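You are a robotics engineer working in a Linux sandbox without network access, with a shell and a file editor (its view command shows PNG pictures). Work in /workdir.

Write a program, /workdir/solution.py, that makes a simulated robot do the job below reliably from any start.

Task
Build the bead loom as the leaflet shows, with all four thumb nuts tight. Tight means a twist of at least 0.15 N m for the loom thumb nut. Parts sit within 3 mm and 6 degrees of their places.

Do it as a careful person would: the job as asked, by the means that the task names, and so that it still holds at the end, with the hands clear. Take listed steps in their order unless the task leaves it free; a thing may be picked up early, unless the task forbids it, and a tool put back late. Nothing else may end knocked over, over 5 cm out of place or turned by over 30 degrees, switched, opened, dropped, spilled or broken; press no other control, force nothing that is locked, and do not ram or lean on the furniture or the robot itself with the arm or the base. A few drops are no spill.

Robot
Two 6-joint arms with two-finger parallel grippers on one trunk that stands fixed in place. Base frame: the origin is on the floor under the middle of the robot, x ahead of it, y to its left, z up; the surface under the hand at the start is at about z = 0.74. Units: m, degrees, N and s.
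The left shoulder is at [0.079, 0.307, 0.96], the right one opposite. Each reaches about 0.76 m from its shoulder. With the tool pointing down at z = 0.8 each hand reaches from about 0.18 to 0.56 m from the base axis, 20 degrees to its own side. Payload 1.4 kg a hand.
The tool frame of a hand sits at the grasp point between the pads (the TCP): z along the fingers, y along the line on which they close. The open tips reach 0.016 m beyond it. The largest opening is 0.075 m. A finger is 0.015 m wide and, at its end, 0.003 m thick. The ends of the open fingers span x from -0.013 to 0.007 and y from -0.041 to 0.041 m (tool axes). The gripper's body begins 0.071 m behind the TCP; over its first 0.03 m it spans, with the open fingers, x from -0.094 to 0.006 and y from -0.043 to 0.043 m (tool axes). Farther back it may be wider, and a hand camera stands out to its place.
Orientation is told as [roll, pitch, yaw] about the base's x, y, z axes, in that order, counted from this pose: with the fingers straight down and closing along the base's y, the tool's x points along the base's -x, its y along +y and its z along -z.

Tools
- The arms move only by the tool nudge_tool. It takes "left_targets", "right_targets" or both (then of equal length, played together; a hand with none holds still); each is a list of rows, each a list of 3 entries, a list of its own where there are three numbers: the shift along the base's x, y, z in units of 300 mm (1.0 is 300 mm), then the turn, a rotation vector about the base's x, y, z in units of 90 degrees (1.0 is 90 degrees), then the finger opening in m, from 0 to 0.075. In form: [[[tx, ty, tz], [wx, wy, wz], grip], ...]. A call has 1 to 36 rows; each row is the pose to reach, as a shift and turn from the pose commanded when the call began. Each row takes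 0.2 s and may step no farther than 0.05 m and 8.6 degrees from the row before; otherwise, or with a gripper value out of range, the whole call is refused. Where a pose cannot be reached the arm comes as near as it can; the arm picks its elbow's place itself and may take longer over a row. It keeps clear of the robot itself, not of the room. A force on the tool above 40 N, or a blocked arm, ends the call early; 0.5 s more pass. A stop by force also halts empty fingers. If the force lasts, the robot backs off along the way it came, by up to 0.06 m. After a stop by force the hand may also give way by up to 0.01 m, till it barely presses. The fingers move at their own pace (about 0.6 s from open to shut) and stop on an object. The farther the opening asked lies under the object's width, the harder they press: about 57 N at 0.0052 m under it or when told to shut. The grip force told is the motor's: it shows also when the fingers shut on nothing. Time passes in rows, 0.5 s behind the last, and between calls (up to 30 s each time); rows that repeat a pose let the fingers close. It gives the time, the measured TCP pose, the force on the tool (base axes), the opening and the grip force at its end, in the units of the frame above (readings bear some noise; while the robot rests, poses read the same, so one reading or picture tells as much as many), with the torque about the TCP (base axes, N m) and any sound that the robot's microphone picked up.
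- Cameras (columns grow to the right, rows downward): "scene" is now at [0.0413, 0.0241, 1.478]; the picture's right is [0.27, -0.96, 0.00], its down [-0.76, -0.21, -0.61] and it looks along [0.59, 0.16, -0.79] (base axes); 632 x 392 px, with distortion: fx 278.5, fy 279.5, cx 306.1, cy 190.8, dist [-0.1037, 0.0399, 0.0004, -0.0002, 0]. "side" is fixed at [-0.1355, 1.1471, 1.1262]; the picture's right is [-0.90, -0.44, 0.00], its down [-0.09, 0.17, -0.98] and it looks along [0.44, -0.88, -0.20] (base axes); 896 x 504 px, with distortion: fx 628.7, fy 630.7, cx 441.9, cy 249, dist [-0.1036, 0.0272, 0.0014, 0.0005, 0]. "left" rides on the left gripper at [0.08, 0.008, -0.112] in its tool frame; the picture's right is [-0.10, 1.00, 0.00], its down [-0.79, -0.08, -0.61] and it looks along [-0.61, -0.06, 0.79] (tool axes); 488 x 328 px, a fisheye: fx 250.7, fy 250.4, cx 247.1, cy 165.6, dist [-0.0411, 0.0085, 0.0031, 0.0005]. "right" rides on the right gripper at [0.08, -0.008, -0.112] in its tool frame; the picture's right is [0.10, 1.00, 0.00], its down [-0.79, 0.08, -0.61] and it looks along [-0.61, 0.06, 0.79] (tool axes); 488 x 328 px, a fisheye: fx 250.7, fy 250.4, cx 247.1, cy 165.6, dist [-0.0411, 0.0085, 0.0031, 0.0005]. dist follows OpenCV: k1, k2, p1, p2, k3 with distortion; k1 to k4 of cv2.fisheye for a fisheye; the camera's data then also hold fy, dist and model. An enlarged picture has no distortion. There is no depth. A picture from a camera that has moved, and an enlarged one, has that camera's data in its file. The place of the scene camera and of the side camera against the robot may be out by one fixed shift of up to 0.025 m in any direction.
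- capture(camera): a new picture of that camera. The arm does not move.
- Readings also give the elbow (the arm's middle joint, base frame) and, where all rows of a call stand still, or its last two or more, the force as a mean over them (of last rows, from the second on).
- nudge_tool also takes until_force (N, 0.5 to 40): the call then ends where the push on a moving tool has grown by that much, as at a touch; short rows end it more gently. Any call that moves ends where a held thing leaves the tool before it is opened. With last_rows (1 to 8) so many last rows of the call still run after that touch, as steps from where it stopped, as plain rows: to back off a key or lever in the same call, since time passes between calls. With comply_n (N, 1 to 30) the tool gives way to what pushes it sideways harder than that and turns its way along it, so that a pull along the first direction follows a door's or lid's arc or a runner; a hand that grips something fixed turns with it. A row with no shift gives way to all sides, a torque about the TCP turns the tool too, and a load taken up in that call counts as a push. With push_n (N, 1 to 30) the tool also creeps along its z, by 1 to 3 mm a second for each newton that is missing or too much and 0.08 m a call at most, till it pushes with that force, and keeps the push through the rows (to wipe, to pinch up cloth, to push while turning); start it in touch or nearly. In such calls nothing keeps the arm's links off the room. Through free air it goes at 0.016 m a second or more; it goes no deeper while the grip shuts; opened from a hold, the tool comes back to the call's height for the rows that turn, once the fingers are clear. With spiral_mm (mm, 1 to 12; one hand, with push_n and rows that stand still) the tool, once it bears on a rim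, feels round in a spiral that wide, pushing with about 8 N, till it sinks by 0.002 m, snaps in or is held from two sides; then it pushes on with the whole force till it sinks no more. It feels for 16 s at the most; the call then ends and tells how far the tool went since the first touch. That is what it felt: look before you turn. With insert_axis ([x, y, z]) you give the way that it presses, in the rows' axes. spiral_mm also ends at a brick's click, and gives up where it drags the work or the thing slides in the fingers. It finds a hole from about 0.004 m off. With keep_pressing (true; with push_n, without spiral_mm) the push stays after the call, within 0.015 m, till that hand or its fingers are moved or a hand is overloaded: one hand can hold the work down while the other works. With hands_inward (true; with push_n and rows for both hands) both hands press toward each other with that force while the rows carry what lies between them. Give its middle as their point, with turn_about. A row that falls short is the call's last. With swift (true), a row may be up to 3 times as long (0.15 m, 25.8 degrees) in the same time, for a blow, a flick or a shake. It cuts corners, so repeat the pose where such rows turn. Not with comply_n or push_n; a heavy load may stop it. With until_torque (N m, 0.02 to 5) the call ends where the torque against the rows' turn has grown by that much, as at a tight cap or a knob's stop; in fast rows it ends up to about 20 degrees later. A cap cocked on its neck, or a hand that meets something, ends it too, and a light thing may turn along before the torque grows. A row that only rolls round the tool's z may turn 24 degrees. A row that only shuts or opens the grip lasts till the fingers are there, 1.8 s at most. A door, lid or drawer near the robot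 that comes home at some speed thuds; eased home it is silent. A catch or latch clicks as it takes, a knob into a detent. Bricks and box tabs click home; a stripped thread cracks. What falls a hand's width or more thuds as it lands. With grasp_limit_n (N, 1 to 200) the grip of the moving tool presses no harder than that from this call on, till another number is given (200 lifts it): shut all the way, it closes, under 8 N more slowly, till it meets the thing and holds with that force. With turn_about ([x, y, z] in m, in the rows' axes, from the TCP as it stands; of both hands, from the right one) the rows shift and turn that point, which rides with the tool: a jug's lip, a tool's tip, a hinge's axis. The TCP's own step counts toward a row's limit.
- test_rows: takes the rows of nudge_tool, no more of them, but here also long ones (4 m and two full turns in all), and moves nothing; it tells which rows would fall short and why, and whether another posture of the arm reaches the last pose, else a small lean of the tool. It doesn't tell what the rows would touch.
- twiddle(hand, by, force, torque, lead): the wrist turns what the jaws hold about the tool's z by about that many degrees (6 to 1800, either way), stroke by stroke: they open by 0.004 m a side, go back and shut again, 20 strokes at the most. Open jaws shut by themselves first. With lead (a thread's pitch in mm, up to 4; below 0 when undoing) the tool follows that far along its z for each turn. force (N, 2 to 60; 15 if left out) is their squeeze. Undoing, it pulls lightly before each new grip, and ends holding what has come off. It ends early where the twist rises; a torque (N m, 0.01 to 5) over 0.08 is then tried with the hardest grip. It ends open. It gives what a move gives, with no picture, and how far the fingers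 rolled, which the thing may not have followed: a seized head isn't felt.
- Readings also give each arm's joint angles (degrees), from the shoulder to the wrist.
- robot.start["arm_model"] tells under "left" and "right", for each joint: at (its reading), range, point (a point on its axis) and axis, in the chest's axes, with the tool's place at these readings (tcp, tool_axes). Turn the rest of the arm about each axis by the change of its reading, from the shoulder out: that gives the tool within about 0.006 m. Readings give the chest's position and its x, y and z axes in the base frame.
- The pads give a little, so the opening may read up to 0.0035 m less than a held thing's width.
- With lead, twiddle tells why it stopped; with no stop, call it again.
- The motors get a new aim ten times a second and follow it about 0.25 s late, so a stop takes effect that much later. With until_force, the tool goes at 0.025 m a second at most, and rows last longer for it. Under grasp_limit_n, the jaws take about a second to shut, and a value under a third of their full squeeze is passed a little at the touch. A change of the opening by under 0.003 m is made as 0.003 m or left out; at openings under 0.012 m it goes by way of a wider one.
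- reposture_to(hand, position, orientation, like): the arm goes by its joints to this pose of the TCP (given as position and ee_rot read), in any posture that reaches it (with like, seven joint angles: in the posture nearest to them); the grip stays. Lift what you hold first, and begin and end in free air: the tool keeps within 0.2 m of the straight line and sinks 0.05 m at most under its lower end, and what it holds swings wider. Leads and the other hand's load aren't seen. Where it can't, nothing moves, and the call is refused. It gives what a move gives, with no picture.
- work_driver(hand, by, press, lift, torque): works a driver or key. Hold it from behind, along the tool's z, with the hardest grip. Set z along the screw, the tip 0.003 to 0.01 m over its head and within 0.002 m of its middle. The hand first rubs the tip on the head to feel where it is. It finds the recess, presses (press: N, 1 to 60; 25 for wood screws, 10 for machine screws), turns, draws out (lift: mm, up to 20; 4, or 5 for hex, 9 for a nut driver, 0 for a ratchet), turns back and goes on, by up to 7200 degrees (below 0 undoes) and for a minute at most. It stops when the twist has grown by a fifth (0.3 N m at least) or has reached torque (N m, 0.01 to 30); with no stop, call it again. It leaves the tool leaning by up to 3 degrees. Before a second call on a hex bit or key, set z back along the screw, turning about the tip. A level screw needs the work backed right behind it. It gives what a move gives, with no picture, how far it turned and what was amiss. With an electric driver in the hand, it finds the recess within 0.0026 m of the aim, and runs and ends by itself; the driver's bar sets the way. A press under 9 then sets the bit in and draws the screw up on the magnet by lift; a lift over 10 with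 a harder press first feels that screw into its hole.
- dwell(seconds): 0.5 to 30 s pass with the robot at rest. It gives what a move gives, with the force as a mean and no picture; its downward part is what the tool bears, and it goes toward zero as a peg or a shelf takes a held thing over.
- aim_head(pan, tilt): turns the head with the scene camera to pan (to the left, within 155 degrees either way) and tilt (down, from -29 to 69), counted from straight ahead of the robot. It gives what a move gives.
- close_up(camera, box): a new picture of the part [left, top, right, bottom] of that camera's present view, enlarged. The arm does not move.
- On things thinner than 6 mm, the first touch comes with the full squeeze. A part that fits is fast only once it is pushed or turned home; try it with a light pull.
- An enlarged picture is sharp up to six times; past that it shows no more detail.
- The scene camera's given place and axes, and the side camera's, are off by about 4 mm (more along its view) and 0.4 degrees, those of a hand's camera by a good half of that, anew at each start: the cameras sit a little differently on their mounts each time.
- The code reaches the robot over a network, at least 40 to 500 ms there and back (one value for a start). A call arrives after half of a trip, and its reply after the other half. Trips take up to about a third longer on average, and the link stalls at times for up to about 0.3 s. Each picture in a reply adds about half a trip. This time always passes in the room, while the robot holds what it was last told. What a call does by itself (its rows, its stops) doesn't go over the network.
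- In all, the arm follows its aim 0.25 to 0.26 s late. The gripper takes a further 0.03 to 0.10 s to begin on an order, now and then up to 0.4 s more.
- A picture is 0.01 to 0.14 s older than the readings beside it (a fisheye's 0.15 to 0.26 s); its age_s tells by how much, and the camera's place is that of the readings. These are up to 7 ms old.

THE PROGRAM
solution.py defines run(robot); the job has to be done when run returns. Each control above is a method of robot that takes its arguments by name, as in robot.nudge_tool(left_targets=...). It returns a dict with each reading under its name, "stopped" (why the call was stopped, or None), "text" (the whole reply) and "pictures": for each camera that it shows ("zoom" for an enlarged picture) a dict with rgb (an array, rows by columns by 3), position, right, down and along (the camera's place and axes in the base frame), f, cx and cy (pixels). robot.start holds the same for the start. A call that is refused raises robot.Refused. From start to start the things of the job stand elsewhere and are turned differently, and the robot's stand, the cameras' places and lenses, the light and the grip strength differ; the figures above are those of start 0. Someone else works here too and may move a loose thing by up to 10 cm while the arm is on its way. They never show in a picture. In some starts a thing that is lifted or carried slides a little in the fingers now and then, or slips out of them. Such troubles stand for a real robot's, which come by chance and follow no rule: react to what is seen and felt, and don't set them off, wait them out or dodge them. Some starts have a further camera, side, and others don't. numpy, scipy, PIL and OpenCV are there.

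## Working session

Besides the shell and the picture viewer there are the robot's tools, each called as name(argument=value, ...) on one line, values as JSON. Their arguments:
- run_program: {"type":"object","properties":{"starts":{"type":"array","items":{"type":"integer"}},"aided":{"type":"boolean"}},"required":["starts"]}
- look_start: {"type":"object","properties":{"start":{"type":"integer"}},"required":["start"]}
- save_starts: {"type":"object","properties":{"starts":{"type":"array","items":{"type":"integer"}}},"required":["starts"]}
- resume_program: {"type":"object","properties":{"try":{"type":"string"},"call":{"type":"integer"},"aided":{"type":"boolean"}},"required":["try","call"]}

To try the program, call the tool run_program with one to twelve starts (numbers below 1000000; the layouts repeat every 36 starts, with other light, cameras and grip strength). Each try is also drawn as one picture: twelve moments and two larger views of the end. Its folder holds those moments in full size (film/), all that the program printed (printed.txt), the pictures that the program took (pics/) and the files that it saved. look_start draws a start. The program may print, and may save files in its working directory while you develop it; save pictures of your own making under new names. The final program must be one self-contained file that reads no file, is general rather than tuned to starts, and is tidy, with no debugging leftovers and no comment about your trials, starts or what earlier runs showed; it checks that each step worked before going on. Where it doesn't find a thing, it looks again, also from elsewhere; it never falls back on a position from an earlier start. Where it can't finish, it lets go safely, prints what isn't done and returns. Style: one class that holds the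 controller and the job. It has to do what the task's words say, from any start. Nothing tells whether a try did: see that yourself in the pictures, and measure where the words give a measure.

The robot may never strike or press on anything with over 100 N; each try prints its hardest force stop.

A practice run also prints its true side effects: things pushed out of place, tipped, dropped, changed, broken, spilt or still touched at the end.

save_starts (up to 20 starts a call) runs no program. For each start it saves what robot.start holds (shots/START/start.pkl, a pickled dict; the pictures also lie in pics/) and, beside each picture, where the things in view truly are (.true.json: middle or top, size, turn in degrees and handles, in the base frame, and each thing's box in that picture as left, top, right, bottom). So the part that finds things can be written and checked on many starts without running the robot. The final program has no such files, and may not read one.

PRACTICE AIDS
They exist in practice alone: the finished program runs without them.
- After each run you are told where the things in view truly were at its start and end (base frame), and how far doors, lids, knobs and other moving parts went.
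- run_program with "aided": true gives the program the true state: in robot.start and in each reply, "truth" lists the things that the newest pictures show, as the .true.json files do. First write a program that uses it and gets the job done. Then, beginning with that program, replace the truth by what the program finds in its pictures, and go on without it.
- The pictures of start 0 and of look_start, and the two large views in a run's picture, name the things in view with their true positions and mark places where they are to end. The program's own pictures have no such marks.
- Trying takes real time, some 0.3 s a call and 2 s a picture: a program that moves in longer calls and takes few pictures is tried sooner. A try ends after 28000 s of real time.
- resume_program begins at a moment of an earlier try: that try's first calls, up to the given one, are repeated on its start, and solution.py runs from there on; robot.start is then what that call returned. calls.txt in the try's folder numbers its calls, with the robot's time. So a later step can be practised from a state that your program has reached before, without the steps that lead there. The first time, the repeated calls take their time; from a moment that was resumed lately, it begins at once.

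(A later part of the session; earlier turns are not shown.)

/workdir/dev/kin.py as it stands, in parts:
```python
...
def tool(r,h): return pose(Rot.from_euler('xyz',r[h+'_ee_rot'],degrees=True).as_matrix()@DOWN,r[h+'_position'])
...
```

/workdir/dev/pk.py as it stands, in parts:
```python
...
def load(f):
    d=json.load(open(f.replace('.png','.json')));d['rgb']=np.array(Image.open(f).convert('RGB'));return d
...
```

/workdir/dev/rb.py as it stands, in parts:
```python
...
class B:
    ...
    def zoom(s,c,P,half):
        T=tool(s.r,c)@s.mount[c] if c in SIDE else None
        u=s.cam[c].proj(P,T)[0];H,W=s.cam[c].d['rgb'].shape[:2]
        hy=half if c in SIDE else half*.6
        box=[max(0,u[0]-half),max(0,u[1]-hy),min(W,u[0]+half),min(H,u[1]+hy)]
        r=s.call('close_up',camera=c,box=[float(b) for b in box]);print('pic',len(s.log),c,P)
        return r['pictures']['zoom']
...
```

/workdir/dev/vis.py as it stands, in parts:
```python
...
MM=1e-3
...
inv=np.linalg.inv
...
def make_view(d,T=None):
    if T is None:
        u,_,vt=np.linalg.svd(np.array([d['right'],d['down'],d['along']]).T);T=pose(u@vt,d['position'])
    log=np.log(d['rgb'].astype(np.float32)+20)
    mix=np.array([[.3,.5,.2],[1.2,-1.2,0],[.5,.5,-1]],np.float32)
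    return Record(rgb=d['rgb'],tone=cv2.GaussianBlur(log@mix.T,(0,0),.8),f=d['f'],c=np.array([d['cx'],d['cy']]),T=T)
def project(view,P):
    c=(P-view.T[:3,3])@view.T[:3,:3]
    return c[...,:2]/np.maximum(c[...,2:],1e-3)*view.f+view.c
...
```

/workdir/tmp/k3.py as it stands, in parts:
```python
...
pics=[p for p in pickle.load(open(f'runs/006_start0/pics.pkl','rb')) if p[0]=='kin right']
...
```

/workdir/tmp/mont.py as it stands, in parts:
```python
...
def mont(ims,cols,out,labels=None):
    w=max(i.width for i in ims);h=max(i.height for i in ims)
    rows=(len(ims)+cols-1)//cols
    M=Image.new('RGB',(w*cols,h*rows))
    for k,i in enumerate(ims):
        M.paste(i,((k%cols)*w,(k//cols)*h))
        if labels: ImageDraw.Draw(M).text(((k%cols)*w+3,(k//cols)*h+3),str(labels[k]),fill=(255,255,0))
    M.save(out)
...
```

```bash
cd /workdir; cat dev/vis.py dev/models.py
```

```text
from types import SimpleNamespace as Record
import cv2
import numpy as np
from scipy.spatial import ConvexHull
from scipy.spatial.transform import Rotation
from kin import pose,rv,rx,ry,rz
from scipy.ndimage import gaussian_filter1d
MM=1e-3
TRUST=.5
inv=np.linalg.inv
def unit(v): return v/(np.linalg.norm(v,axis=-1,keepdims=True)+1e-12)
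def apply(T,P): return np.asarray(P)@T[:3,:3].T+T[:3,3]
def turn_of(R): return Rotation.from_matrix(R[:3,:3]).as_rotvec()

# A shape: edge samples (point, tangent, two face normals, smooth flag) and convex solids.
def shape(edges=(),solids=()):
    return Record(edges=np.vstack([np.zeros((0,14)),*edges]),solids=list(solids))
def join(*shapes):
    return shape([s.edges for s in shapes],[v for s in shapes for v in s.solids])
def placed(s,T):
    e=s.edges;R=T[:3,:3].T
    return shape([np.c_[apply(T,e[:,:3]),e[:,3:6]@R,e[:,6:9]@R,e[:,9:12]@R,e[:,12:]]],
                 [Record(points=apply(T,v.points),planes=v.planes@inv(T)) for v in s.solids])
def solid(points):
    points=np.array(points,float)*MM
    planes=np.unique(ConvexHull(points).equations.round(7),axis=0)
    return Record(points=points,planes=planes)
def box(xs,ys,zs): return solid([(x,y,z) for x in xs for y in ys for z in zs])
def line(a,b,n1,n2,step,smooth=0,bevel=0):
    a,b=np.array(a,float),np.array(b,float)
    n=max(1,int(np.linalg.norm(b-a)/step+.37))
    P=a+np.outer((np.arange(n)+.5)/n,b-a)
    return np.c_[P*MM,np.tile(np.r_[(b-a)/n*MM,n1,n2,smooth,bevel*MM],(n,1))]
def slab(outline,half,step,bevel):
    pts=np.array(outline,float);edges=[]
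    d=unit(np.roll(pts,-1,0)-pts);normals=np.c_[d[:,1],np.zeros(len(d)),-d[:,0]]
    for i,(x,z) in enumerate(pts):
        x2,z2=pts[(i+1)%len(pts)]
        edges+=[line((x,s*half,z),(x2,s*half,z2),normals[i],(0,s,0),step,0,bevel) for s in (-1,1)]
        edges.append(line((x,-half,z),(x,half,z),normals[i],normals[i-1],step,0,bevel*(d[i]@normals[i-1,::2]<0)))
    return shape(edges)
def lathe(profile,step,at=(0,0,0),rims=None,walls=True):
    pts=np.array(profile,float);d=unit(np.diff(pts,axis=0));nr=np.c_[d[:,1],-d[:,0]];edges=[];solids=[]
    def out(a,n): return np.stack([n[0]*np.cos(a),n[0]*np.sin(a),n[1]+0*a],-1)
    for i in (range(1,len(pts)-1) if rims is None else rims):
        n=max(12,int(2*np.pi*pts[i,0]/step+.37));a=np.arange(n)*2*np.pi/n
        edges.append(np.c_[(out(a,pts[i])+at)*MM,out(a+np.pi/2,(2*np.pi*pts[i,0]/n*MM,0)),out(a,nr[i-1]),out(a,nr[i]),np.zeros((n,2))])
    for i in range(len(pts)-1):
        if walls and nr[i,0]>.5:
            if pts[i+1,1]-pts[i,1]>2:
                h=np.pi/36
                edges+=[line(out(a,pts[i])+at,out(a,pts[i+1])+at,out(a-h,nr[i]),out(a+h,nr[i]),step,1) for a in np.arange(36)*2*h]
            a=np.arange(12)*np.pi/6
            solids.append(solid(np.vstack([out(a,pts[i]),out(a,pts[i+1])])+at))
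    return shape(edges,solids)
def hole(x,y,z,r,chamfer,step):
    return lathe([(r+9,0),(r+chamfer,0),(r,-chamfer),(r,-9)],step,(x,y,z),walls=False)

def make_view(d,T=None):
    if T is None:
        u,_,vt=np.linalg.svd(np.array([d['right'],d['down'],d['along']]).T);T=pose(u@vt,d['position'])
    log=np.log(d['rgb'].astype(np.float32)+20)
    mix=np.array([[.3,.5,.2],[1.2,-1.2,0],[.5,.5,-1]],np.float32)
    return Record(rgb=d['rgb'],tone=cv2.GaussianBlur(log@mix.T,(0,0),.8),f=d['f'],c=np.array([d['cx'],d['cy']]),T=T)
def project(view,P):
    c=(P-view.T[:3,3])@view.T[:3,:3]
    return c[...,:2]/np.maximum(c[...,2:],1e-3)*view.f+view.c
def hidden(P,eye,solids,margin):
    out=np.zeros(len(P),bool);ray=eye-P;L=np.linalg.norm(ray,axis=1)+1e-12
    for s in solids:
        a=P@s.planes[:,:3].T+s.planes[:,3]-margin;b=ray@s.planes[:,:3].T
        t=-a/np.where(np.abs(b)<1e-12,1e-12,b)
        near=np.where(b<0,t,-np.inf).max(1);far=np.where(b>=0,t,np.inf).min(1)
        out|=np.maximum(near,0)<np.minimum(far,1)
    return out
def seen(view,s,T,others=(),most=500):
    e=s.edges;eye=apply(inv(T),view.T[:3,3]);ray=unit(eye-e[:,:3])
    f1=(ray*e[:,6:9]).sum(1);f2=(ray*e[:,9:12]).sum(1)
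    idx=np.flatnonzero(np.where(e[:,12]>0,f1*f2<0,np.maximum(f1,f2)>.05))
    P=apply(T,e[idx,:3]);u=project(view,P);H,W=view.rgb.shape[:2]
    length=np.linalg.norm(project(view,P+e[idx,3:6]@T[:3,:3].T)-u,axis=1)
    length*=(u>3).all(1)&(u[:,0]<W-4)&(u[:,1]<H-4)
    idx=idx[np.diff(np.floor(np.cumsum(length)/max(3,length.sum()/most)),prepend=0)>0]
    idx=idx[~hidden(e[idx,:3],eye,s.solids,-.9*MM)]
    return idx[~hidden(apply(T,e[idx,:3]),view.T[:3,3],others,.5*MM)]
def image_edges(view,e,T):
    ray=unit(apply(inv(T),view.T[:3,3])-e[:,:3]);both=e[:,6:9]+e[:,9:12];rim=unit(np.cross(e[:,3:6],ray))
    outline=np.minimum((ray*e[:,6:9]).sum(1),(ray*e[:,9:12]).sum(1))<0
    bulge=np.where(outline[:,None],rim*np.sign((rim*both).sum(1,keepdims=True)),unit(both))
    P=apply(T,e[:,:3]+e[:,13:]*(bulge-both));u=project(view,P)
    t=unit(project(view,P+e[:,3:6]@T[:3,:3].T*.1)-u)
    return P,u,t,np.c_[-t[:,1],t[:,0]]
def profiles(view,u,t,n,reach):
    k=np.arange(-reach-1,reach+2)
    g=(u[:,None,None]+k[None,:,None,None]*n[:,None,None]+np.arange(-2,3,2)[None,None,:,None]*t[:,None,None]).astype(np.float32)
    v=cv2.remap(view.tone,g.reshape(len(u),-1,2),None,cv2.INTER_LINEAR,borderMode=cv2.BORDER_REPLICATE).reshape(len(u),len(k),3,3)
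    across=np.linalg.norm((v[:,2:]-v[:,:-2]).mean(2),axis=-1)/2
    along=np.linalg.norm(v[:,1:-1,2]-v[:,1:-1,0],axis=-1)/4
    return np.maximum(across-along,0)
def match(view,u,t,n,sigma):
    reach=int(2.5*sigma+2);g=profiles(view,u,t,n,reach);k=np.arange(1-reach,reach)
    a,b,c=g[:,:-2],g[:,1:-1],g[:,2:]
    s=np.where((b>=a)&(b>c),b/(b+.05),0)
    best=(s*np.exp(-.5*(k/sigma)**2)).argmax(1);i=np.arange(len(u))
    a,b,c=a[i,best],b[i,best],c[i,best]
    return k[best]+np.clip(.5*(a-c)/np.minimum(a-2*b+c,-1e-9),-.5,.5),s[i,best]
def jacobian(view,P,n,centre):
    c=(P-view.T[:3,3])@view.T[:3,:3]
    g=np.c_[n,-(n*c[:,:2]).sum(1)/c[:,2]]*view.f/c[:,2:]@view.T[:3,:3].T
    return np.c_[g,np.cross(P-centre,g)]
def moved(T,d): return pose(rv(d[3:])@T[:3,:3],T[:3,3]+d[:3])
def fit(views,s,T0,spread,others=(),start=4.,T=None):
    T=T0 if T is None else T;prior=np.diag(1/np.array(spread,float)**2) if np.ndim(spread)==1 else spread
    rng=np.random.default_rng(0)
    for scatter in [start]*(start>2)+[min(start,2.),0,0]:
        reach=int(3*scatter+5);J,S=[np.zeros((0,6))],[np.zeros((0,2*reach+1))]
        for v in views:
            i=seen(v,s,T,others)
            if len(i):
                P,u,t,n=image_edges(v,s.edges[i],T);g=profiles(v,u,t,n,reach)
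                J.append(jacobian(v,P,n,T[:3,3]));S.append(g/(g+.07))
        J,S=np.vstack(J),np.vstack(S);N=len(J)
        if N<8: return Record(T=T,score=0.,count=N,H=prior,gain=0.)
        JJ=(J[:,:,None]*J[:,None]).reshape(N,36);e0=np.r_[T0[:3,3]-T[:3,3],turn_of(T0@inv(T))]
        cloud=inv(J.T@J/N/(scatter**2/3+1e-6)+prior)
        d=rng.standard_normal((80 if scatter else 1,6))@np.linalg.cholesky(cloud).T;d[0]=0
        row=np.arange(N)*(2*reach+1)
        for sigma in ((2,1.3,.8) if scatter>2 else (1.2,.7) if scatter else (.6,)):
            A=gaussian_filter1d(S,sigma,axis=1,mode='nearest');G=np.gradient(A,axis=1);width=sigma**2+1.5
            A,G=A.ravel(),G.ravel()
            for _ in range(6):
                k=np.clip(d@J.T+reach,0,2*reach-1e-6);i=k.astype(int);k-=i;i+=row
                a=A[i];g=G[i]*(1-k)+G[i+1]*k
                H=TRUST/width*(a@JJ).reshape(-1,6,6)+prior
                d=d+1.5*np.linalg.solve(H,(TRUST*g@J+(e0-d)@prior)[...,None])[...,0]
        k=np.clip(d@J.T+reach,0,2*reach-1e-6);i=k.astype(int);k-=i;i+=row
        a=(A[i]*(1-k)+A[i+1]*k).sum(1);gain=TRUST*a-.5*(((d-e0)@prior)*(d-e0)).sum(1);b=gain.argmax()
        T=moved(T,d[b])
    return Record(T=T,score=a[b]/(N+5),count=N,H=H[b],gain=gain[b]/TRUST-S.mean()*N)
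def edge_maps(view,scale):
    im=cv2.GaussianBlur(cv2.resize(view.tone,None,fx=1/scale,fy=1/scale,interpolation=cv2.INTER_AREA),(0,0),.5)
    gx,gy=cv2.Sobel(im,-1,1,0)/8,cv2.Sobel(im,-1,0,1)/8;maps=[]
    for a in np.arange(12)*np.pi/12:
        c,s=np.float32(np.cos(a)),np.float32(np.sin(a))
        g=np.maximum(np.linalg.norm(gx*c+gy*s,axis=-1)-2*np.linalg.norm(gy*c-gx*s,axis=-1),0)
        g=g*g/(g*g+.03**2)
        maps.append(g-.7*cv2.blur(g,(9,9)))
    return np.array(maps)
def slide(view,s,poses,reach,others=(),scale=3):
    """Best sideways shift in the picture for each pose."""
    r=int(reach/scale)+1;maps=np.pad(edge_maps(view,scale),((0,0),(r+1,r+1),(r+1,r+1)));out=[]
    win=np.lib.stride_tricks.sliding_window_view(maps,(2*r+1,2*r+1),(1,2))
    for T in poses:
        i=seen(view,s,T,others,200)
        if not len(i): out.append((0,T));continue
        P,u,t,n=image_edges(view,s.edges[i],T)
        b=np.rint(np.arctan2(n[:,1],n[:,0])*12/np.pi).astype(int)%12;u=np.rint((u+.5)/scale+.5).astype(int)
        total=cv2.GaussianBlur(win[b,u[:,1],u[:,0]].sum(0),(0,0),.7)/(len(i)+10)
        y,x=np.unravel_index(total.argmax(),total.shape)
        depth=(P.mean(0)-view.T[:3,3])@view.T[:3,2]
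        out.append((total.max(),pose(T[:3,:3],T[:3,3]+view.T[:3,:2]@[x-r,y-r]*scale*depth/view.f)))
    return sorted(out,key=lambda o:-o[0])
from vis import *
PAR=dict(base=dict(L=150,W=92,t=16,sx=94,y1=74,y2=-10,px=-40,py=-58,ph=50,pr=3,rx=36,ry=-59,ro=26.5,ri=23.5,rh=22,top=76,c=1.,sr=2.5,bv=1.2),
 rail=dict(L=140,w=9,h=36,a=117.6,b=106.4,ah=18,c=58.6,d=45.4,ch=20,bv=.4,hx=94,hr=2.9,hc=.6,px=130,pr=2.4,ph=45,pc=1),
 block=dict(L=27,w=9,h=12,x1=18,x2=-18,r1=2.9,r2=2.9,c=.6,bv=.4),
 nut=dict(h=14,rt=9.2,ro=10.2,c=.8,hr=2.5,hc=.6,cr=6.3,ch=5),
 roller=dict(R=13,L=31.5,c=1,r=5,k0=53.5,k1=65.5,kr=14.6,kc=2),
 comb=dict(L=54,w=6,h=34,t=32,th=8,sl=30,sr=3.7,bv=.4),
 dish=dict(R=22,h=20,ri=19,f=3),spool=dict(R=15,h=32,t=2.5,r=11.5,hr=3.5,hc=.9))
def base(L,W,t,sx,y1,y2,px,py,ph,pr,rx,ry,ro,ri,rh,top,c,sr,bv):
    studs=[lathe([(0,t),(sr,t),(sr,top-14),(sr,top-c),(sr-c,top),(0,top)],1.5,(x,y,0),rims=(4,)) for x in (-sx,sx) for y in (y1,y2)]
    return join(slab([(-L,4),(L,4),(L,t),(-L,t)],W,3,bv),shape(solids=[box((-L,L),(-W,W),(4,t))]),*studs,
        lathe([(0,t),(pr,t),(pr,ph-c),(pr-c,ph),(0,ph)],1.5,(px,py,0),rims=(3,)),
        lathe([(ro+5,t),(ro,t),(ro,rh),(ri,rh),(ri,t),(0,t)],2,(rx,ry,0),rims=(2,3),walls=False))
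def rail(L,w,h,a,b,ah,c,d,ch,hx,hr,hc,px,pr,ph,pc,bv):
    half=[(L,0),(L,h),(a,h),(a,ah),(b,ah),(b,h),(c,h),(c,ch),(d,ch),(d,h)]
    blocks=[((-L,L),(0,ah)),((-d,d),(0,h)),((-b,b),(0,ch))]+[((s*p,s*q),(0,h)) for s in (-1,1) for p,q in ((L,a),(b,c))]
    return join(slab(half+[(-x,z) for x,z in half[::-1]],w,3,bv),shape(solids=[box(x,(-w,w),z) for x,z in blocks]),
        *[hole(s*hx,0,h,hr,hc,1) for s in (-1,1)],*[lathe([(0,h),(pr,h),(pr,ph-pc),(pr-pc,ph),(0,ph)],1.5,(s*px,0,0),rims=(3,)) for s in (-1,1)])
def block(L,w,h,x1,x2,r1,r2,c,bv):
    return join(slab([(-L,0),(L,0),(L,h),(-L,h)],w,1.5,bv),shape(solids=[box((-L,L),(-w,w),(0,h))]),hole(x1,0,h,r1,c,1),hole(x2,0,h,r2,c,1))
def nut(h,rt,ro,c,hr,hc,cr,ch):
    return join(lathe([(0,0),(cr,0),(cr,ch),(ro,ch),(ro,h-c),(rt,h),(0,h)],1),hole(0,0,h,hr,hc,.7))
def roller(R,L,c,r,k0,k1,kr,kc):
    half=[(R,L-c),(R-c,L),(r,L),(r,k0),(kr-kc,k0),(kr,k0+kc),(kr,k1-kc),(kr-kc,k1),(0,k1)]
    return placed(lathe([(x,-z) for x,z in half[::-1]]+half,2),pose(ry(90)))
def comb(L,w,h,t,th,sl,sr,bv):
    return join(slab([(-t,0),(t,0),(t,th),(L,th),(L,h),(-L,h),(-L,th),(-t,th)],w,2,bv),shape(solids=[box((-L,L),(-w,w),(th,h)),box((-t,t),(-w,w),(0,h))]),
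        placed(lathe([(0,-sl),(sr,-sl),(sr,sl),(0,sl)],3),pose(ry(90),(0,0,(h+sr-.3)*MM))))
def dish(R,h,ri,f):
    return lathe([(0,0),(R,0),(R,h),(ri,h),(ri,f),(0,f)],2)
def spool(R,h,t,r,hr,hc):
    return join(lathe([(0,0),(R,0),(R,t),(r,t),(r,h-t),(R,h-t),(R,h),(0,h)],1.5),hole(0,0,h,hr,hc,1))
def build(n,p=None): return globals()[n](**(p or PAR[n]))
def draw(view,items,others=(),k=1):
    im=cv2.resize(view.rgb,None,fx=k,fy=k,interpolation=cv2.INTER_CUBIC)
    for s,T in items:
        i=seen(view,s,T,others)
        for u in image_edges(view,s.edges[i],T)[1]: cv2.circle(im,tuple(np.rint(((u+.5)*k-.5)*8).astype(int)),5,(0,255,0),-1,cv2.LINE_AA,3)
    return im
def dims(name,obs,free,iters=8,start=4):
    """obs: list of [view,T]; refines PAR[name][free] and poses"""
    p=PAR[name]
    for sigma in np.geomspace(start,1,iters):
        s=build(name,p);ds=[]
        for k in free:
            e=build(name,{**p,k:p[k]+1e-3}).edges
            ds.append(e if len(e)==len(s.edges) else s.edges)
        H=np.eye(len(free))/2.**2;g=np.zeros(len(free))
        for o in obs:
            v=o[0];o[1]=T=fit([v],s,o[1],[.01]*3+[.05]*3,start=sigma).T
            i=seen(v,s,T);P,u,t,n=image_edges(v,s.edges[i],T);r,w=match(v,u,t,n,sigma);J=jacobian(v,P,n,T[:3,3])
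            K=np.stack([(J[:,:3]*(image_edges(v,d[i],T)[0]-P)).sum(1)/1e-3 for d in ds],1);W=w/(1+(r/sigma)**2)**2
            A=J.T@(J*W[:,None])+np.diag([1e4]*3+[400]*3);Bm=J.T@(K*W[:,None])
            H+=K.T@(K*W[:,None])-Bm.T@np.linalg.solve(A,Bm);g+=K.T@(W*r)-Bm.T@np.linalg.solve(A,J.T@(W*r))
        for k,d in zip(free,np.linalg.solve(H,g)): p[k]=float(p[k]+d)
    print(name,' '.join(f'{k}={p[k]:.2f}({sd:.2f})' for k,sd in zip(free,np.sqrt(np.diag(inv(H))))))
```

View /workdir/start0/pics/000_scene.png

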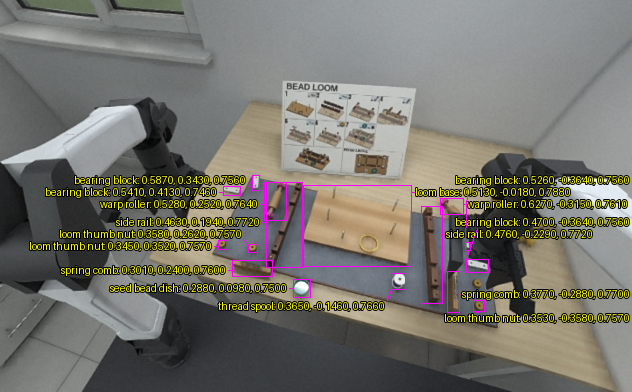

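```bash
cd /workdir; python3 - <<'E'
import pickle,json
p=pickle.load(open('runs/006_start0/pics.pkl','rb'))
for t in p[0][3]: print(t)
print(p[0][2])
E
ls runs/002_start0/pics runs/005_start0/pics | head -80; cat tmp/k1.py tmp/k2.py tmp/k3.py
```

```text
{'name': 'loom base', 'centre': [0.513, -0.018, 0.788], 'size': [0.3, 0.184, 0.076], 'yaw': -90.0, 'tilt': 0, 'foot_top_z': [0.75, 0.826]}
{'name': 'side rail', 'centre': [0.463, 0.194, 0.772], 'size': [0.28, 0.018, 0.045], 'yaw': 0.0, 'tilt': 0, 'foot_top_z': [0.75, 0.795]}
{'name': 'warp roller', 'centre': [0.528, 0.252, 0.764], 'size': [0.029, 0.131, 0.029], 'yaw': -90.0, 'tilt': 0, 'foot_top_z': [0.75, 0.779]}
{'name': 'spring comb', 'centre': [0.301, 0.24, 0.76], 'size': [0.012, 0.108, 0.041], 'yaw': -178.0, 'tilt': 0, 'foot_top_z': [0.74, 0.78]}
{'name': 'side rail', 'centre': [0.476, -0.229, 0.772], 'size': [0.28, 0.018, 0.045], 'yaw': -175.0, 'tilt': 0, 'foot_top_z': [0.75, 0.795]}
{'name': 'warp roller', 'centre': [0.627, -0.315, 0.761], 'size': [0.029, 0.131, 0.029], 'yaw': -50.0, 'tilt': 6, 'foot_top_z': [0.74, 0.782]}
{'name': 'spring comb', 'centre': [0.377, -0.288, 0.77], 'size': [0.012, 0.108, 0.041], 'yaw': -90.0, 'tilt': 0, 'foot_top_z': [0.75, 0.79]}
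{'name': 'bearing block', 'centre': [0.541, 0.413, 0.746], 'size': [0.054, 0.018, 0.012], 'yaw': 92.0, 'tilt': 0, 'foot_top_z': [0.74, 0.752]}
{'name': 'bearing block', 'centre': [0.587, 0.343, 0.756], 'size': [0.054, 0.018, 0.012], 'yaw': -162.0, 'tilt': 0, 'foot_top_z': [0.75, 0.762]}
{'name': 'bearing block', 'centre': [0.47, -0.364, 0.756], 'size': [0.054, 0.018, 0.012], 'yaw': -90.0, 'tilt': 0, 'foot_top_z': [0.75, 0.762]}
{'name': 'bearing block', 'centre': [0.526, -0.364, 0.756], 'size': [0.054, 0.018, 0.012], 'yaw': -90.0, 'tilt': 0, 'foot_top_z': [0.75, 0.762]}
{'name': 'thread spool', 'centre': [0.365, -0.146, 0.766], 'size': [0.03, 0.03, 0.032], 'yaw': -11.0, 'tilt': 0, 'foot_top_z': [0.75, 0.782]}
{'name': 'seed bead dish', 'centre': [0.288, 0.098, 0.75], 'size': [0.044, 0.044, 0.02], 'yaw': -58.0, 'tilt': 0, 'foot_top_z': [0.74, 0.76]}
{'name': 'loom thumb nut', 'centre': [0.345, 0.352, 0.757], 'size': [0.021, 0.02, 0.014], 'yaw': -59.0, 'tilt': 0, 'foot_top_z': [0.75, 0.764]}
{'name': 'loom thumb nut', 'centre': [0.358, 0.262, 0.757], 'size': [0.021, 0.02, 0.014], 'yaw': 79.0, 'tilt': 0, 'foot_top_z': [0.75, 0.764]}
{'name': 'loom thumb nut', 'centre': [0.353, -0.358, 0.757], 'size': [0.021, 0.02, 0.014], 'yaw': 0.0, 'tilt': 0, 'foot_top_z': [0.75, 0.764]}
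{'stopped': None, 'text': 't: 5.6\nleft_position: [0.1898, 0.5, 0.998]\nleft_ee_rot: [0.1, 0.0, 44.8]\nleft_wrist_force: [0.2, -0.1, -0.5]\nleft_moment: [0.01, -0.01, -0.01]\nleft_grip_width: 0.0749\nleft_grip_force: 0.0\nleft_joint angles: [-55.0, 2.1, 0.0, 98.4, 79.5, 90.1, -10.2]\nleft_elbow: [0.0771, 0.3239, 1.224]\nright_position: [0.2209, -0.45, 0.9991]\nright_ee_rot: [-0.3, 0.0, -29.9]\nright_wrist_force: [0.5, -0.8, -0.1]\nright_moment: [-0.03, 0.0, 0.02]\nright_grip_width: 0.0749\nright_grip_force: 0.0\nright_joint angles: [-40.7, -2.0, 0.0, 102.2, 79.7, 90.3, -10.8]\nright_elbow: [0.0679, -0.3068, 1.2241]\nchest position: [-0.0002, 0.0001, 0.96]\nchest axes: [[1.0, 0.0, 0.0], [0.0, 1.0, 0.0], [0.0, 0.0, 1.0]]\nhead pan, tilt: [2.9, 56.0]', 't': 5.6, 'left_position': [0.1898, 0.5, 0.998], 'left_ee_rot': [0.1, 0.0, 44.8], 'left_wrist_force': [0.2, -0.1, -0.5], 'left_moment': [0.01, -0.01, -0.01], 'left_grip_width': 0.0749, 'left_grip_force': 0.0, 'left_joint angles': [-55.0, 2.1, 0.0, 98.4, 79.5, 90.1, -10.2], 'left_elbow': [0.0771, 0.3239, 1.224], 'right_position': [0.2209, -0.45, 0.9991], 'right_ee_rot': [-0.3, 0.0, -29.9], 'right_wrist_force': [0.5, -0.8, -0.1], 'right_moment': [-0.03, 0.0, 0.02], 'right_grip_width': 0.0749, 'right_grip_force': 0.0, 'right_joint angles': [-40.7, -2.0, 0.0, 102.2, 79.7, 90.3, -10.8], 'right_elbow': [0.0679, -0.3068, 1.2241], 'chest position': [-0.0002, 0.0001, 0.96], 'chest axes': [[1.0, 0.0, 0.0], [0.0, 1.0, 0.0], [0.0, 0.0, 1.0]], 'head pan, tilt': [2.9, 56.0], 'truth': [{'name': 'loom base', 'centre': [0.513, -0.018, 0.788], 'size': [0.3, 0.184, 0.076], 'yaw': -90.0, 'tilt': 0, 'foot_top_z': [0.75, 0.826]}, {'name': 'side rail', 'centre': [0.463, 0.194, 0.772], 'size': [0.28, 0.018, 0.045], 'yaw': 0.0, 'tilt': 0, 'foot_top_z':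 [0.75, 0.795]}, {'name': 'warp roller', 'centre': [0.528, 0.252, 0.764], 'size': [0.029, 0.131, 0.029], 'yaw': -90.0, 'tilt': 0, 'foot_top_z': [0.75, 0.779]}, {'name': 'spring comb', 'centre': [0.301, 0.24, 0.76], 'size': [0.012, 0.108, 0.041], 'yaw': -178.0, 'tilt': 0, 'foot_top_z': [0.74, 0.78]}, {'name': 'side rail', 'centre': [0.476, -0.229, 0.772], 'size': [0.28, 0.018, 0.045], 'yaw': -175.0, 'tilt': 0, 'foot_top_z': [0.75, 0.795]}, {'name': 'warp roller', 'centre': [0.627, -0.315, 0.761], 'size': [0.029, 0.131, 0.029], 'yaw': -50.0, 'tilt': 6, 'foot_top_z': [0.74, 0.782]}, {'name': 'spring comb', 'centre': [0.377, -0.288, 0.77], 'size': [0.012, 0.108, 0.041], 'yaw': -90.0, 'tilt': 0, 'foot_top_z': [0.75, 0.79]}, {'name': 'bearing block', 'centre': [0.541, 0.413, 0.746], 'size': [0.054, 0.018, 0.012], 'yaw': 92.0, 'tilt': 0, 'foot_top_z': [0.74, 0.752]}, {'name': 'bearing block', 'centre': [0.587, 0.343, 0.756], 'size': [0.054, 0.018, 0.012], 'yaw': -162.0, 'tilt': 0, 'foot_top_z': [0.75, 0.762]}, {'name': 'bearing block', 'centre': [0.47, -0.364, 0.756], 'size': [0.054, 0.018, 0.012], 'yaw': -90.0, 'tilt': 0, 'foot_top_z': [0.75, 0.762]}, {'name': 'bearing block', 'centre': [0.526, -0.364, 0.756], 'size': [0.054, 0.018, 0.012], 'yaw': -90.0, 'tilt': 0, 'foot_top_z': [0.75, 0.762]}, {'name': 'thread spool', 'centre': [0.365, -0.146, 0.766], 'size': [0.03, 0.03, 0.032], 'yaw': -11.0, 'tilt': 0, 'foot_top_z': [0.75, 0.782]}, {'name': 'seed bead dish', 'centre': [0.288, 0.098, 0.75], 'size': [0.044, 0.044, 0.02], 'yaw': -58.0, 'tilt': 0, 'foot_top_z': [0.74, 0.76]}, {'name': 'loom thumb nut', 'centre': [0.345, 0.352, 0.757], 'size': [0.021, 0.02, 0.014], 'yaw': -59.0, 'tilt': 0, 'foot_top_z': [0.75, 0.764]}, {'name': 'loom thumb nut', 'centre': [0.358, 0.262, 0.757],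 'size': [0.021, 0.02, 0.014], 'yaw': 79.0, 'tilt': 0, 'foot_top_z': [0.75, 0.764]}, {'name': 'loom thumb nut', 'centre': [0.353, -0.358, 0.757], 'size': [0.021, 0.02, 0.014], 'yaw': 0.0, 'tilt': 0, 'foot_top_z': [0.75, 0.764]}]}
runs/002_start0/pics:
000_left.json
000_left.png
000_right.json
000_right.png
000_scene.json
000_scene.png
000_side.json
000_side.png
001_zoom.json
001_zoom.png
002_zoom.json
002_zoom.png
003_zoom.json
003_zoom.png
004_zoom.json
004_zoom.png
005_zoom.json
005_zoom.png
006_zoom.json
006_zoom.png
007_zoom.json
007_zoom.png
008_zoom.json
008_zoom.png

runs/005_start0/pics:
000_left.json
000_left.png
000_right.json
000_right.png
000_scene.json
000_scene.png
000_side.json
000_side.png
004_left.json
004_left.png
006_zoom.json
006_zoom.png
011_left.json
011_left.png
012_zoom.json
012_zoom.png
017_left.json
017_left.png
018_zoom.json
018_zoom.png
023_left.json
023_left.png
024_zoom.json
024_zoom.png
029_left.json
029_left.png
030_zoom.json
030_zoom.png
035_left.json
035_left.png
036_zoom.json
036_zoom.png
041_left.json
041_left.png
042_zoom.json
042_zoom.png
047_left.json
047_left.png
048_zoom.json
048_zoom.png
053_left.json
053_left.png
054_zoom.json
054_zoom.png
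059_left.json
059_left.png
060_zoom.json
060_zoom.png
065_left.json
065_left.png
066_zoom.json
066_zoom.png
071_left.json
import sys,pickle;sys.path[:0]=['dev','tmp']
from models import *
from kin import *
from mont import *
np.set_printoptions(precision=2,suppress=True,linewidth=200)
out={}
hand=[box((-100,10),(-45,45),(-130,-60))]+[solid([(x,s*y,z) for x,z,ys in ((-10,17,(36,42)),(8,17,(36,42)),(8,-62,(36,68)),(-95,-62,(36,68))) for y in ys]) for s in (-1,1)]
for st in sys.argv[1:]:
    pics=pickle.load(open(f'runs/006_start{st}/pics.pkl','rb'))
    tr=pics[0][3]
    if st=='0': print([t for p in pics for t in (p[3] or []) if 'board' in t['name']][:1],[ (p[1]['f'],p[1]['rgb'].shape) for p in pics[:12]])
    bt=[t for t in tr if t['name']=='loom base'][0];Tb=pose(rz(bt['yaw']),bt['centre'][:2]+[.75])
    s=build('base');ims=[];E={'left':np.eye(4),'right':np.eye(4)}
    for tag,d,r,_ in pics:
        if not tag.startswith('kin'): continue
        h=tag[4:];v=make_view(d);Tt=tool(r,h);oth=placed(shape(solids=hand),Tt).solids
        T0=Tb;best=None
        c=slide(v,s,[moved(T0,np.r_[0,0,0,np.radians([a,b,g])]) for a in (-3,0,3) for b in (-3,0,3) for g in (-4,-2,0,2,4)],30,oth,scale=2)
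        f=max((fit([v],s,T,[.02]*3+[.08]*3,oth,start=5) for _,T in c[:3]),key=lambda r:r.score)
        C=Tb@inv(f.T)@v.T;Tr=C@inv(v.T)@Tt
        out.setdefault((st,h),[]).append((joints(r,h),Tt,Tr,inv(Tt)@v.T,f.score,f.H,f.T,Tb))
        if st=='0': print(h,joints(r,h).round(0),round(f.score,2),(Tr[:3,3]-Tt[:3,3])*1000,np.degrees(turn_of(Tr@inv(Tt))))
        ims.append(Image.fromarray(draw(v,[(s,f.T)],oth)))
    if st=='0': mont(ims[::4],4,'tmp/a.png')
pickle.dump(out,open('tmp/kin.pkl','wb'))
import sys,pickle;sys.path[:0]=['dev','tmp']
from vis import *
from kin import *
from scipy.optimize import least_squares
np.set_printoptions(precision=2,suppress=True,linewidth=200)
D=pickle.load(open('tmp/kin.pkl','rb'))
def diff(A,B): return np.r_[(A[:3,3]-B[:3,3])*1000,np.degrees(turn_of(A@inv(B)))]
def jac(h,q): return np.array([diff(fk(h,q+np.eye(6)[i]*.01),fk(h,q))/.01 for i in range(6)]).T
for (st,h),obs in D.items():
    obs=[o for o in obs if o[4]>.2]
    Q=[ik(h,o[1]) for o in obs]
    def model(x,q,o,k):
        dq=x[:6].copy()
        return moved(fk(h,q+dq),np.r_[x[12:15]/1000,0,0,0])@moved(np.eye(4),np.r_[x[6:9]/1000,np.radians(x[9:12])])
    def res(x): return np.r_[np.concatenate([diff(o[2],model(x,q,o,k))/[1,1,1,.2,.2,.2] for k,(q,o) in enumerate(zip(Q,obs))]),x/([5]*6+[3]*3+[.3]*3+[10]*3)]
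    x=least_squares(res,np.zeros(15),loss='soft_l1').x
    R=np.array([diff(o[2],model(x,q,o,k)) for k,(q,o) in enumerate(zip(Q,obs))])
    print(st,h,len(obs),'dq',x[:6],'mount',x[6:12],'shift',x[12:],'rms',R.std(0))
    if st=="9":
        for k,(q,r) in enumerate(zip(Q,R)): print('   ',q.round(0),'move',np.sign(q-Q[k-1]).astype(int),'res',r,round(obs[k][4],2))
import sys,pickle;sys.path[:0]=['dev','tmp']
from models import *
from kin import *
from mont import *
D=pickle.load(open('tmp/kin.pkl','rb'))
pics=[p for p in pickle.load(open(f'runs/006_start0/pics.pkl','rb')) if p[0]=='kin right']
ims=[]
for k in (5,10):
    v=make_view(pics[k][1]);o=D['0','right'][k]
    ims.append(Image.fromarray(draw(v,[(build('base'),o[6])],k=2)[:800]))
mont(ims,2,'tmp/a.png')
```

```bash
cd /workdir; cat tmp/mont.py; python3 - <<'E'
import glob,json
from PIL import Image
for f in sorted(glob.glob('runs/002_start0/pics/*zoom.png')): print(f,Image.open(f).size,json.load(open(f.replace('.png','.json')))['f'])
E
python3 tmp/mont.py tmp/a.png 2 runs/002_start0/pics/00[1-4]_zoom.png
```

```text
import sys,pickle,numpy as np
from PIL import Image, ImageDraw
def mont(ims,cols,out,labels=None):
    w=max(i.width for i in ims);h=max(i.height for i in ims)
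    rows=(len(ims)+cols-1)//cols
    M=Image.new('RGB',(w*cols,h*rows))
    for k,i in enumerate(ims):
        M.paste(i,((k%cols)*w,(k//cols)*h))
        if labels: ImageDraw.Draw(M).text(((k%cols)*w+3,(k//cols)*h+3),str(labels[k]),fill=(255,255,0))
    M.save(out)
if __name__=='__main__':
    out=sys.argv[1];cols=int(sys.argv[2])
    mont([Image.open(f).convert('RGB') for f in sys.argv[3:]],cols,out,[f.split('/')[-1] for f in sys.argv[3:]])
runs/002_start0/pics/001_zoom.png (632, 389) 953.7
runs/002_start0/pics/002_zoom.png (632, 389) 2245.8
runs/002_start0/pics/003_zoom.png (632, 389) 2185.8
runs/002_start0/pics/004_zoom.png (632, 389) 1884.1
runs/002_start0/pics/005_zoom.png (632, 389) 1765.0
runs/002_start0/pics/006_zoom.png (632, 389) 1061.7
runs/002_start0/pics/007_zoom.png (632, 389) 887.0
runs/002_start0/pics/008_zoom.png (632, 389) 728.2
```

View /workdir/tmp/a.png

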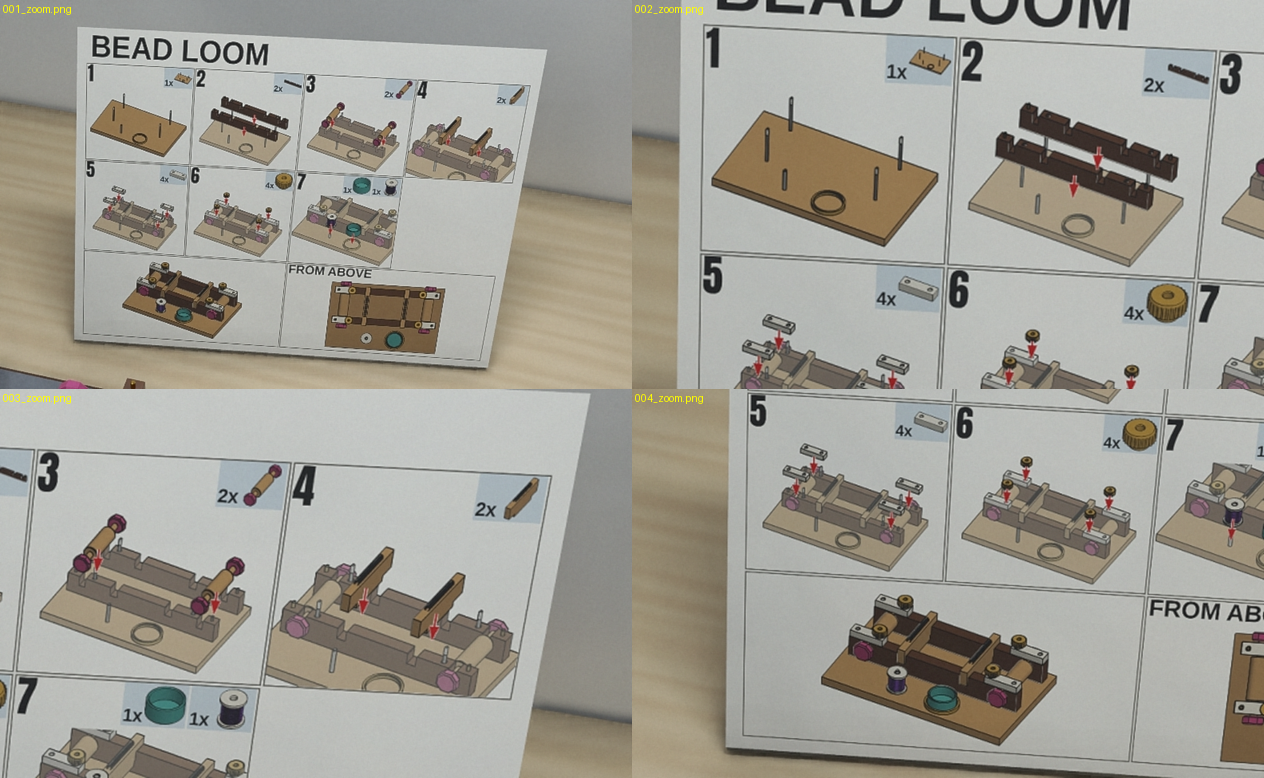

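```bash
cd /workdir; python3 - <<'E'
import pickle,sys
sys.path[:0]=['dev','tmp']
from mont import *
import numpy as np
ims=[];lab=[]
for st in (0,9):
  p=pickle.load(open(f'runs/006_start{st}/pics.pkl','rb'))
  for t in p:
    if t[0]=='fing left': ims.append(Image.fromarray(t[1]['rgb']));lab.append((st,t[0],t[2]['left_grip_width'],t[1]['f']))
mont(ims,3,'tmp/a.png',lab)
E
```

```text
(no output)
```

View /workdir/tmp/a.png

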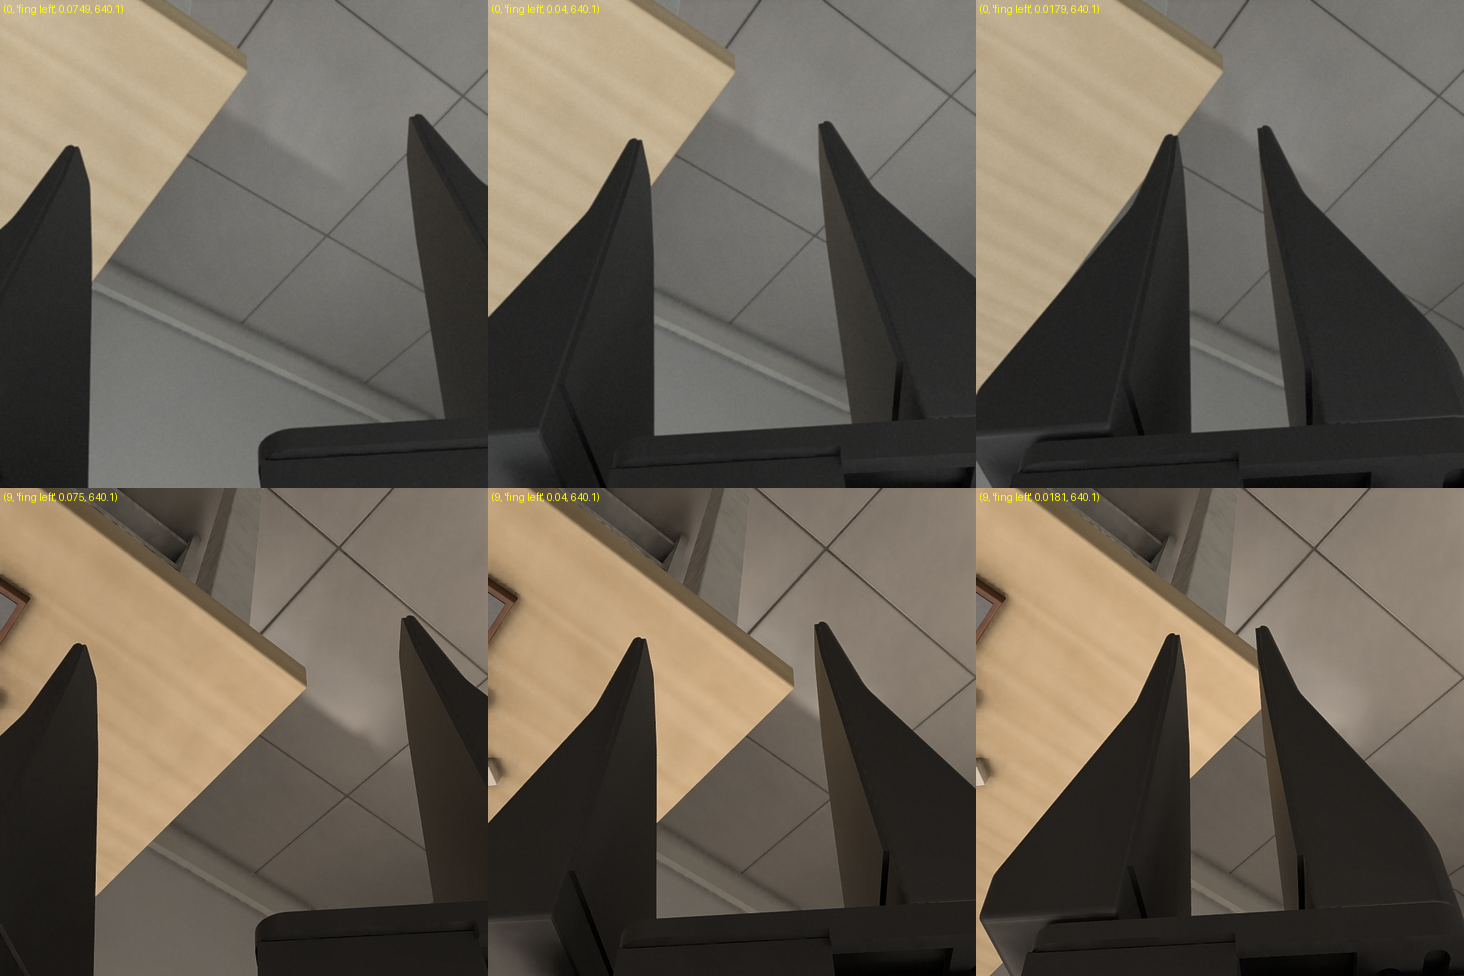

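```bash
cd /workdir; cat > tmp/f1.py <<'E'
import pickle,sys
sys.path[:0]=['dev','tmp']
from models import *
from kin import *
from mont import *
from scipy.optimize import least_squares
np.set_printoptions(precision=1,suppress=True,linewidth=200)
obs=[]
for st in (0,1,7,9,13,16):
  for t in pickle.load(open(f'runs/006_start{st}/pics.pkl','rb')):
    if t[0].startswith('fing'):
      h=t[0][5:];v=make_view(t[1]);v.T=inv(tool(t[2],h))@v.T;obs.append((st,h,t[2][h+'_grip_width'],v))
pickle.dump(obs,open('tmp/fing.pkl','wb'))
print(obs[0][3].T.round(4).tolist(),obs[3][3].T.round(4).tolist(),obs[6][3].T.round(4).tolist(),sep='\n')
def tri(pts):
    def res(p): return np.concatenate([project(obs[k][3],np.array([p[0],s*(p[1]+obs[k][2]*500),p[2]])*MM)-u for k,s,u in pts])
    r=least_squares(res,[0,0,0]);return r.x,np.abs(r.fun).max()
print('tip',tri([(0,-1,(76,146)),(0,1,(414,115)),(1,-1,(640-488,139)),(1,1,(821-488,123)),(2,-1,(1176-976,135)),(2,1,(1260-976,127))]))
print('knee',tri([(0,-1,(14,217)),(1,-1,(587-488,213)),(1,1,(873-488,188)),(2,-1,(1131-976,206)),(2,1,(1304-976,193))]))
print('slit',tri([(1,-1,(563-488,380)),(1,1,(899-488,363)),(2,-1,(1125-976,381)),(2,1,(1308-976,368))]))
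def back(k,s,u):
    v=obs[k][3];d=v.T[:3,:3]@np.r_[(np.array(u)-v.c)/v.f,1];return (v.T[:3,3]+d*(s*obs[k][2]/2-v.T[1,3])/d[1])*1000
for u in [(79,148),(90,186),(92,250),(91,350),(88,480),(76,160),(10,290)]: print(u,back(0,-1,u))
for u in [(410,117),(407,152),(418,250),(431,340),(445,415),(485,245)]: print(u,back(0,1,u))
E
python3 tmp/f1.py; python3 - <<'E'
import glob
from PIL import Image
print(glob.glob('/workdir/runs/004_start0/pics/*zoom.png'))
E
python3 tmp/mont.py tmp/a.png 2 $(ls runs/004_start0/pics/*zoom.png | tail -2)
```

```text
[[-0.0975, -0.7878, -0.6082, 0.0789], [0.9952, -0.0774, -0.0592, 0.0079], [-0.0005, -0.611, 0.7916, -0.1123], [0.0, 0.0, 0.0, 1.0]]
[[0.0961, -0.7878, -0.6084, 0.0795], [0.9954, 0.077, 0.0575, -0.008], [0.0016, -0.6111, 0.7916, -0.1122], [0.0, 0.0, 0.0, 1.0]]
[[-0.0973, -0.786, -0.6105, 0.0797], [0.9952, -0.0784, -0.0578, 0.0086], [-0.0024, -0.6132, 0.7899, -0.1126], [0.0, 0.0, 0.0, 1.0]]
tip (array([ 6.7,  1.3, 18.9]), np.float64(4.823866462582487))
knee (array([ 5.5,  8.7, -7.3]), np.float64(3.417667509778056))
slit (array([  2.2,   5.4, -48.8]), np.float64(3.9290212237754645))
(79, 148) [  7.5 -37.4  16.7]
(90, 186) [ -3.  -37.4  16.6]
(92, 250) [-13.7 -37.4   5.3]
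(91, 350) [-27.6 -37.4 -13.7]
(88, 480) [-42.8 -37.4 -36.7]
(76, 160) [  6.9 -37.4  12.5]
(10, 290) [ 10.8 -37.4 -34.8]
(410, 117) [10.2 37.4 12.9]
(407, 152) [ 1.  37.4 13.5]
(418, 250) [-14.4  37.4  -2.9]
(431, 340) [-25.6  37.4 -19.2]
(445, 415) [-32.   37.4 -33.5]
(485, 245) [ 16.4  37.4 -39. ]
['/workdir/runs/004_start0/pics/004_zoom.png', '/workdir/runs/004_start0/pics/005_zoom.png', '/workdir/runs/004_start0/pics/012_zoom.png', '/workdir/runs/004_start0/pics/001_zoom.png', '/workdir/runs/004_start0/pics/006_zoom.png', '/workdir/runs/004_start0/pics/003_zoom.png', '/workdir/runs/004_start0/pics/002_zoom.png']
```

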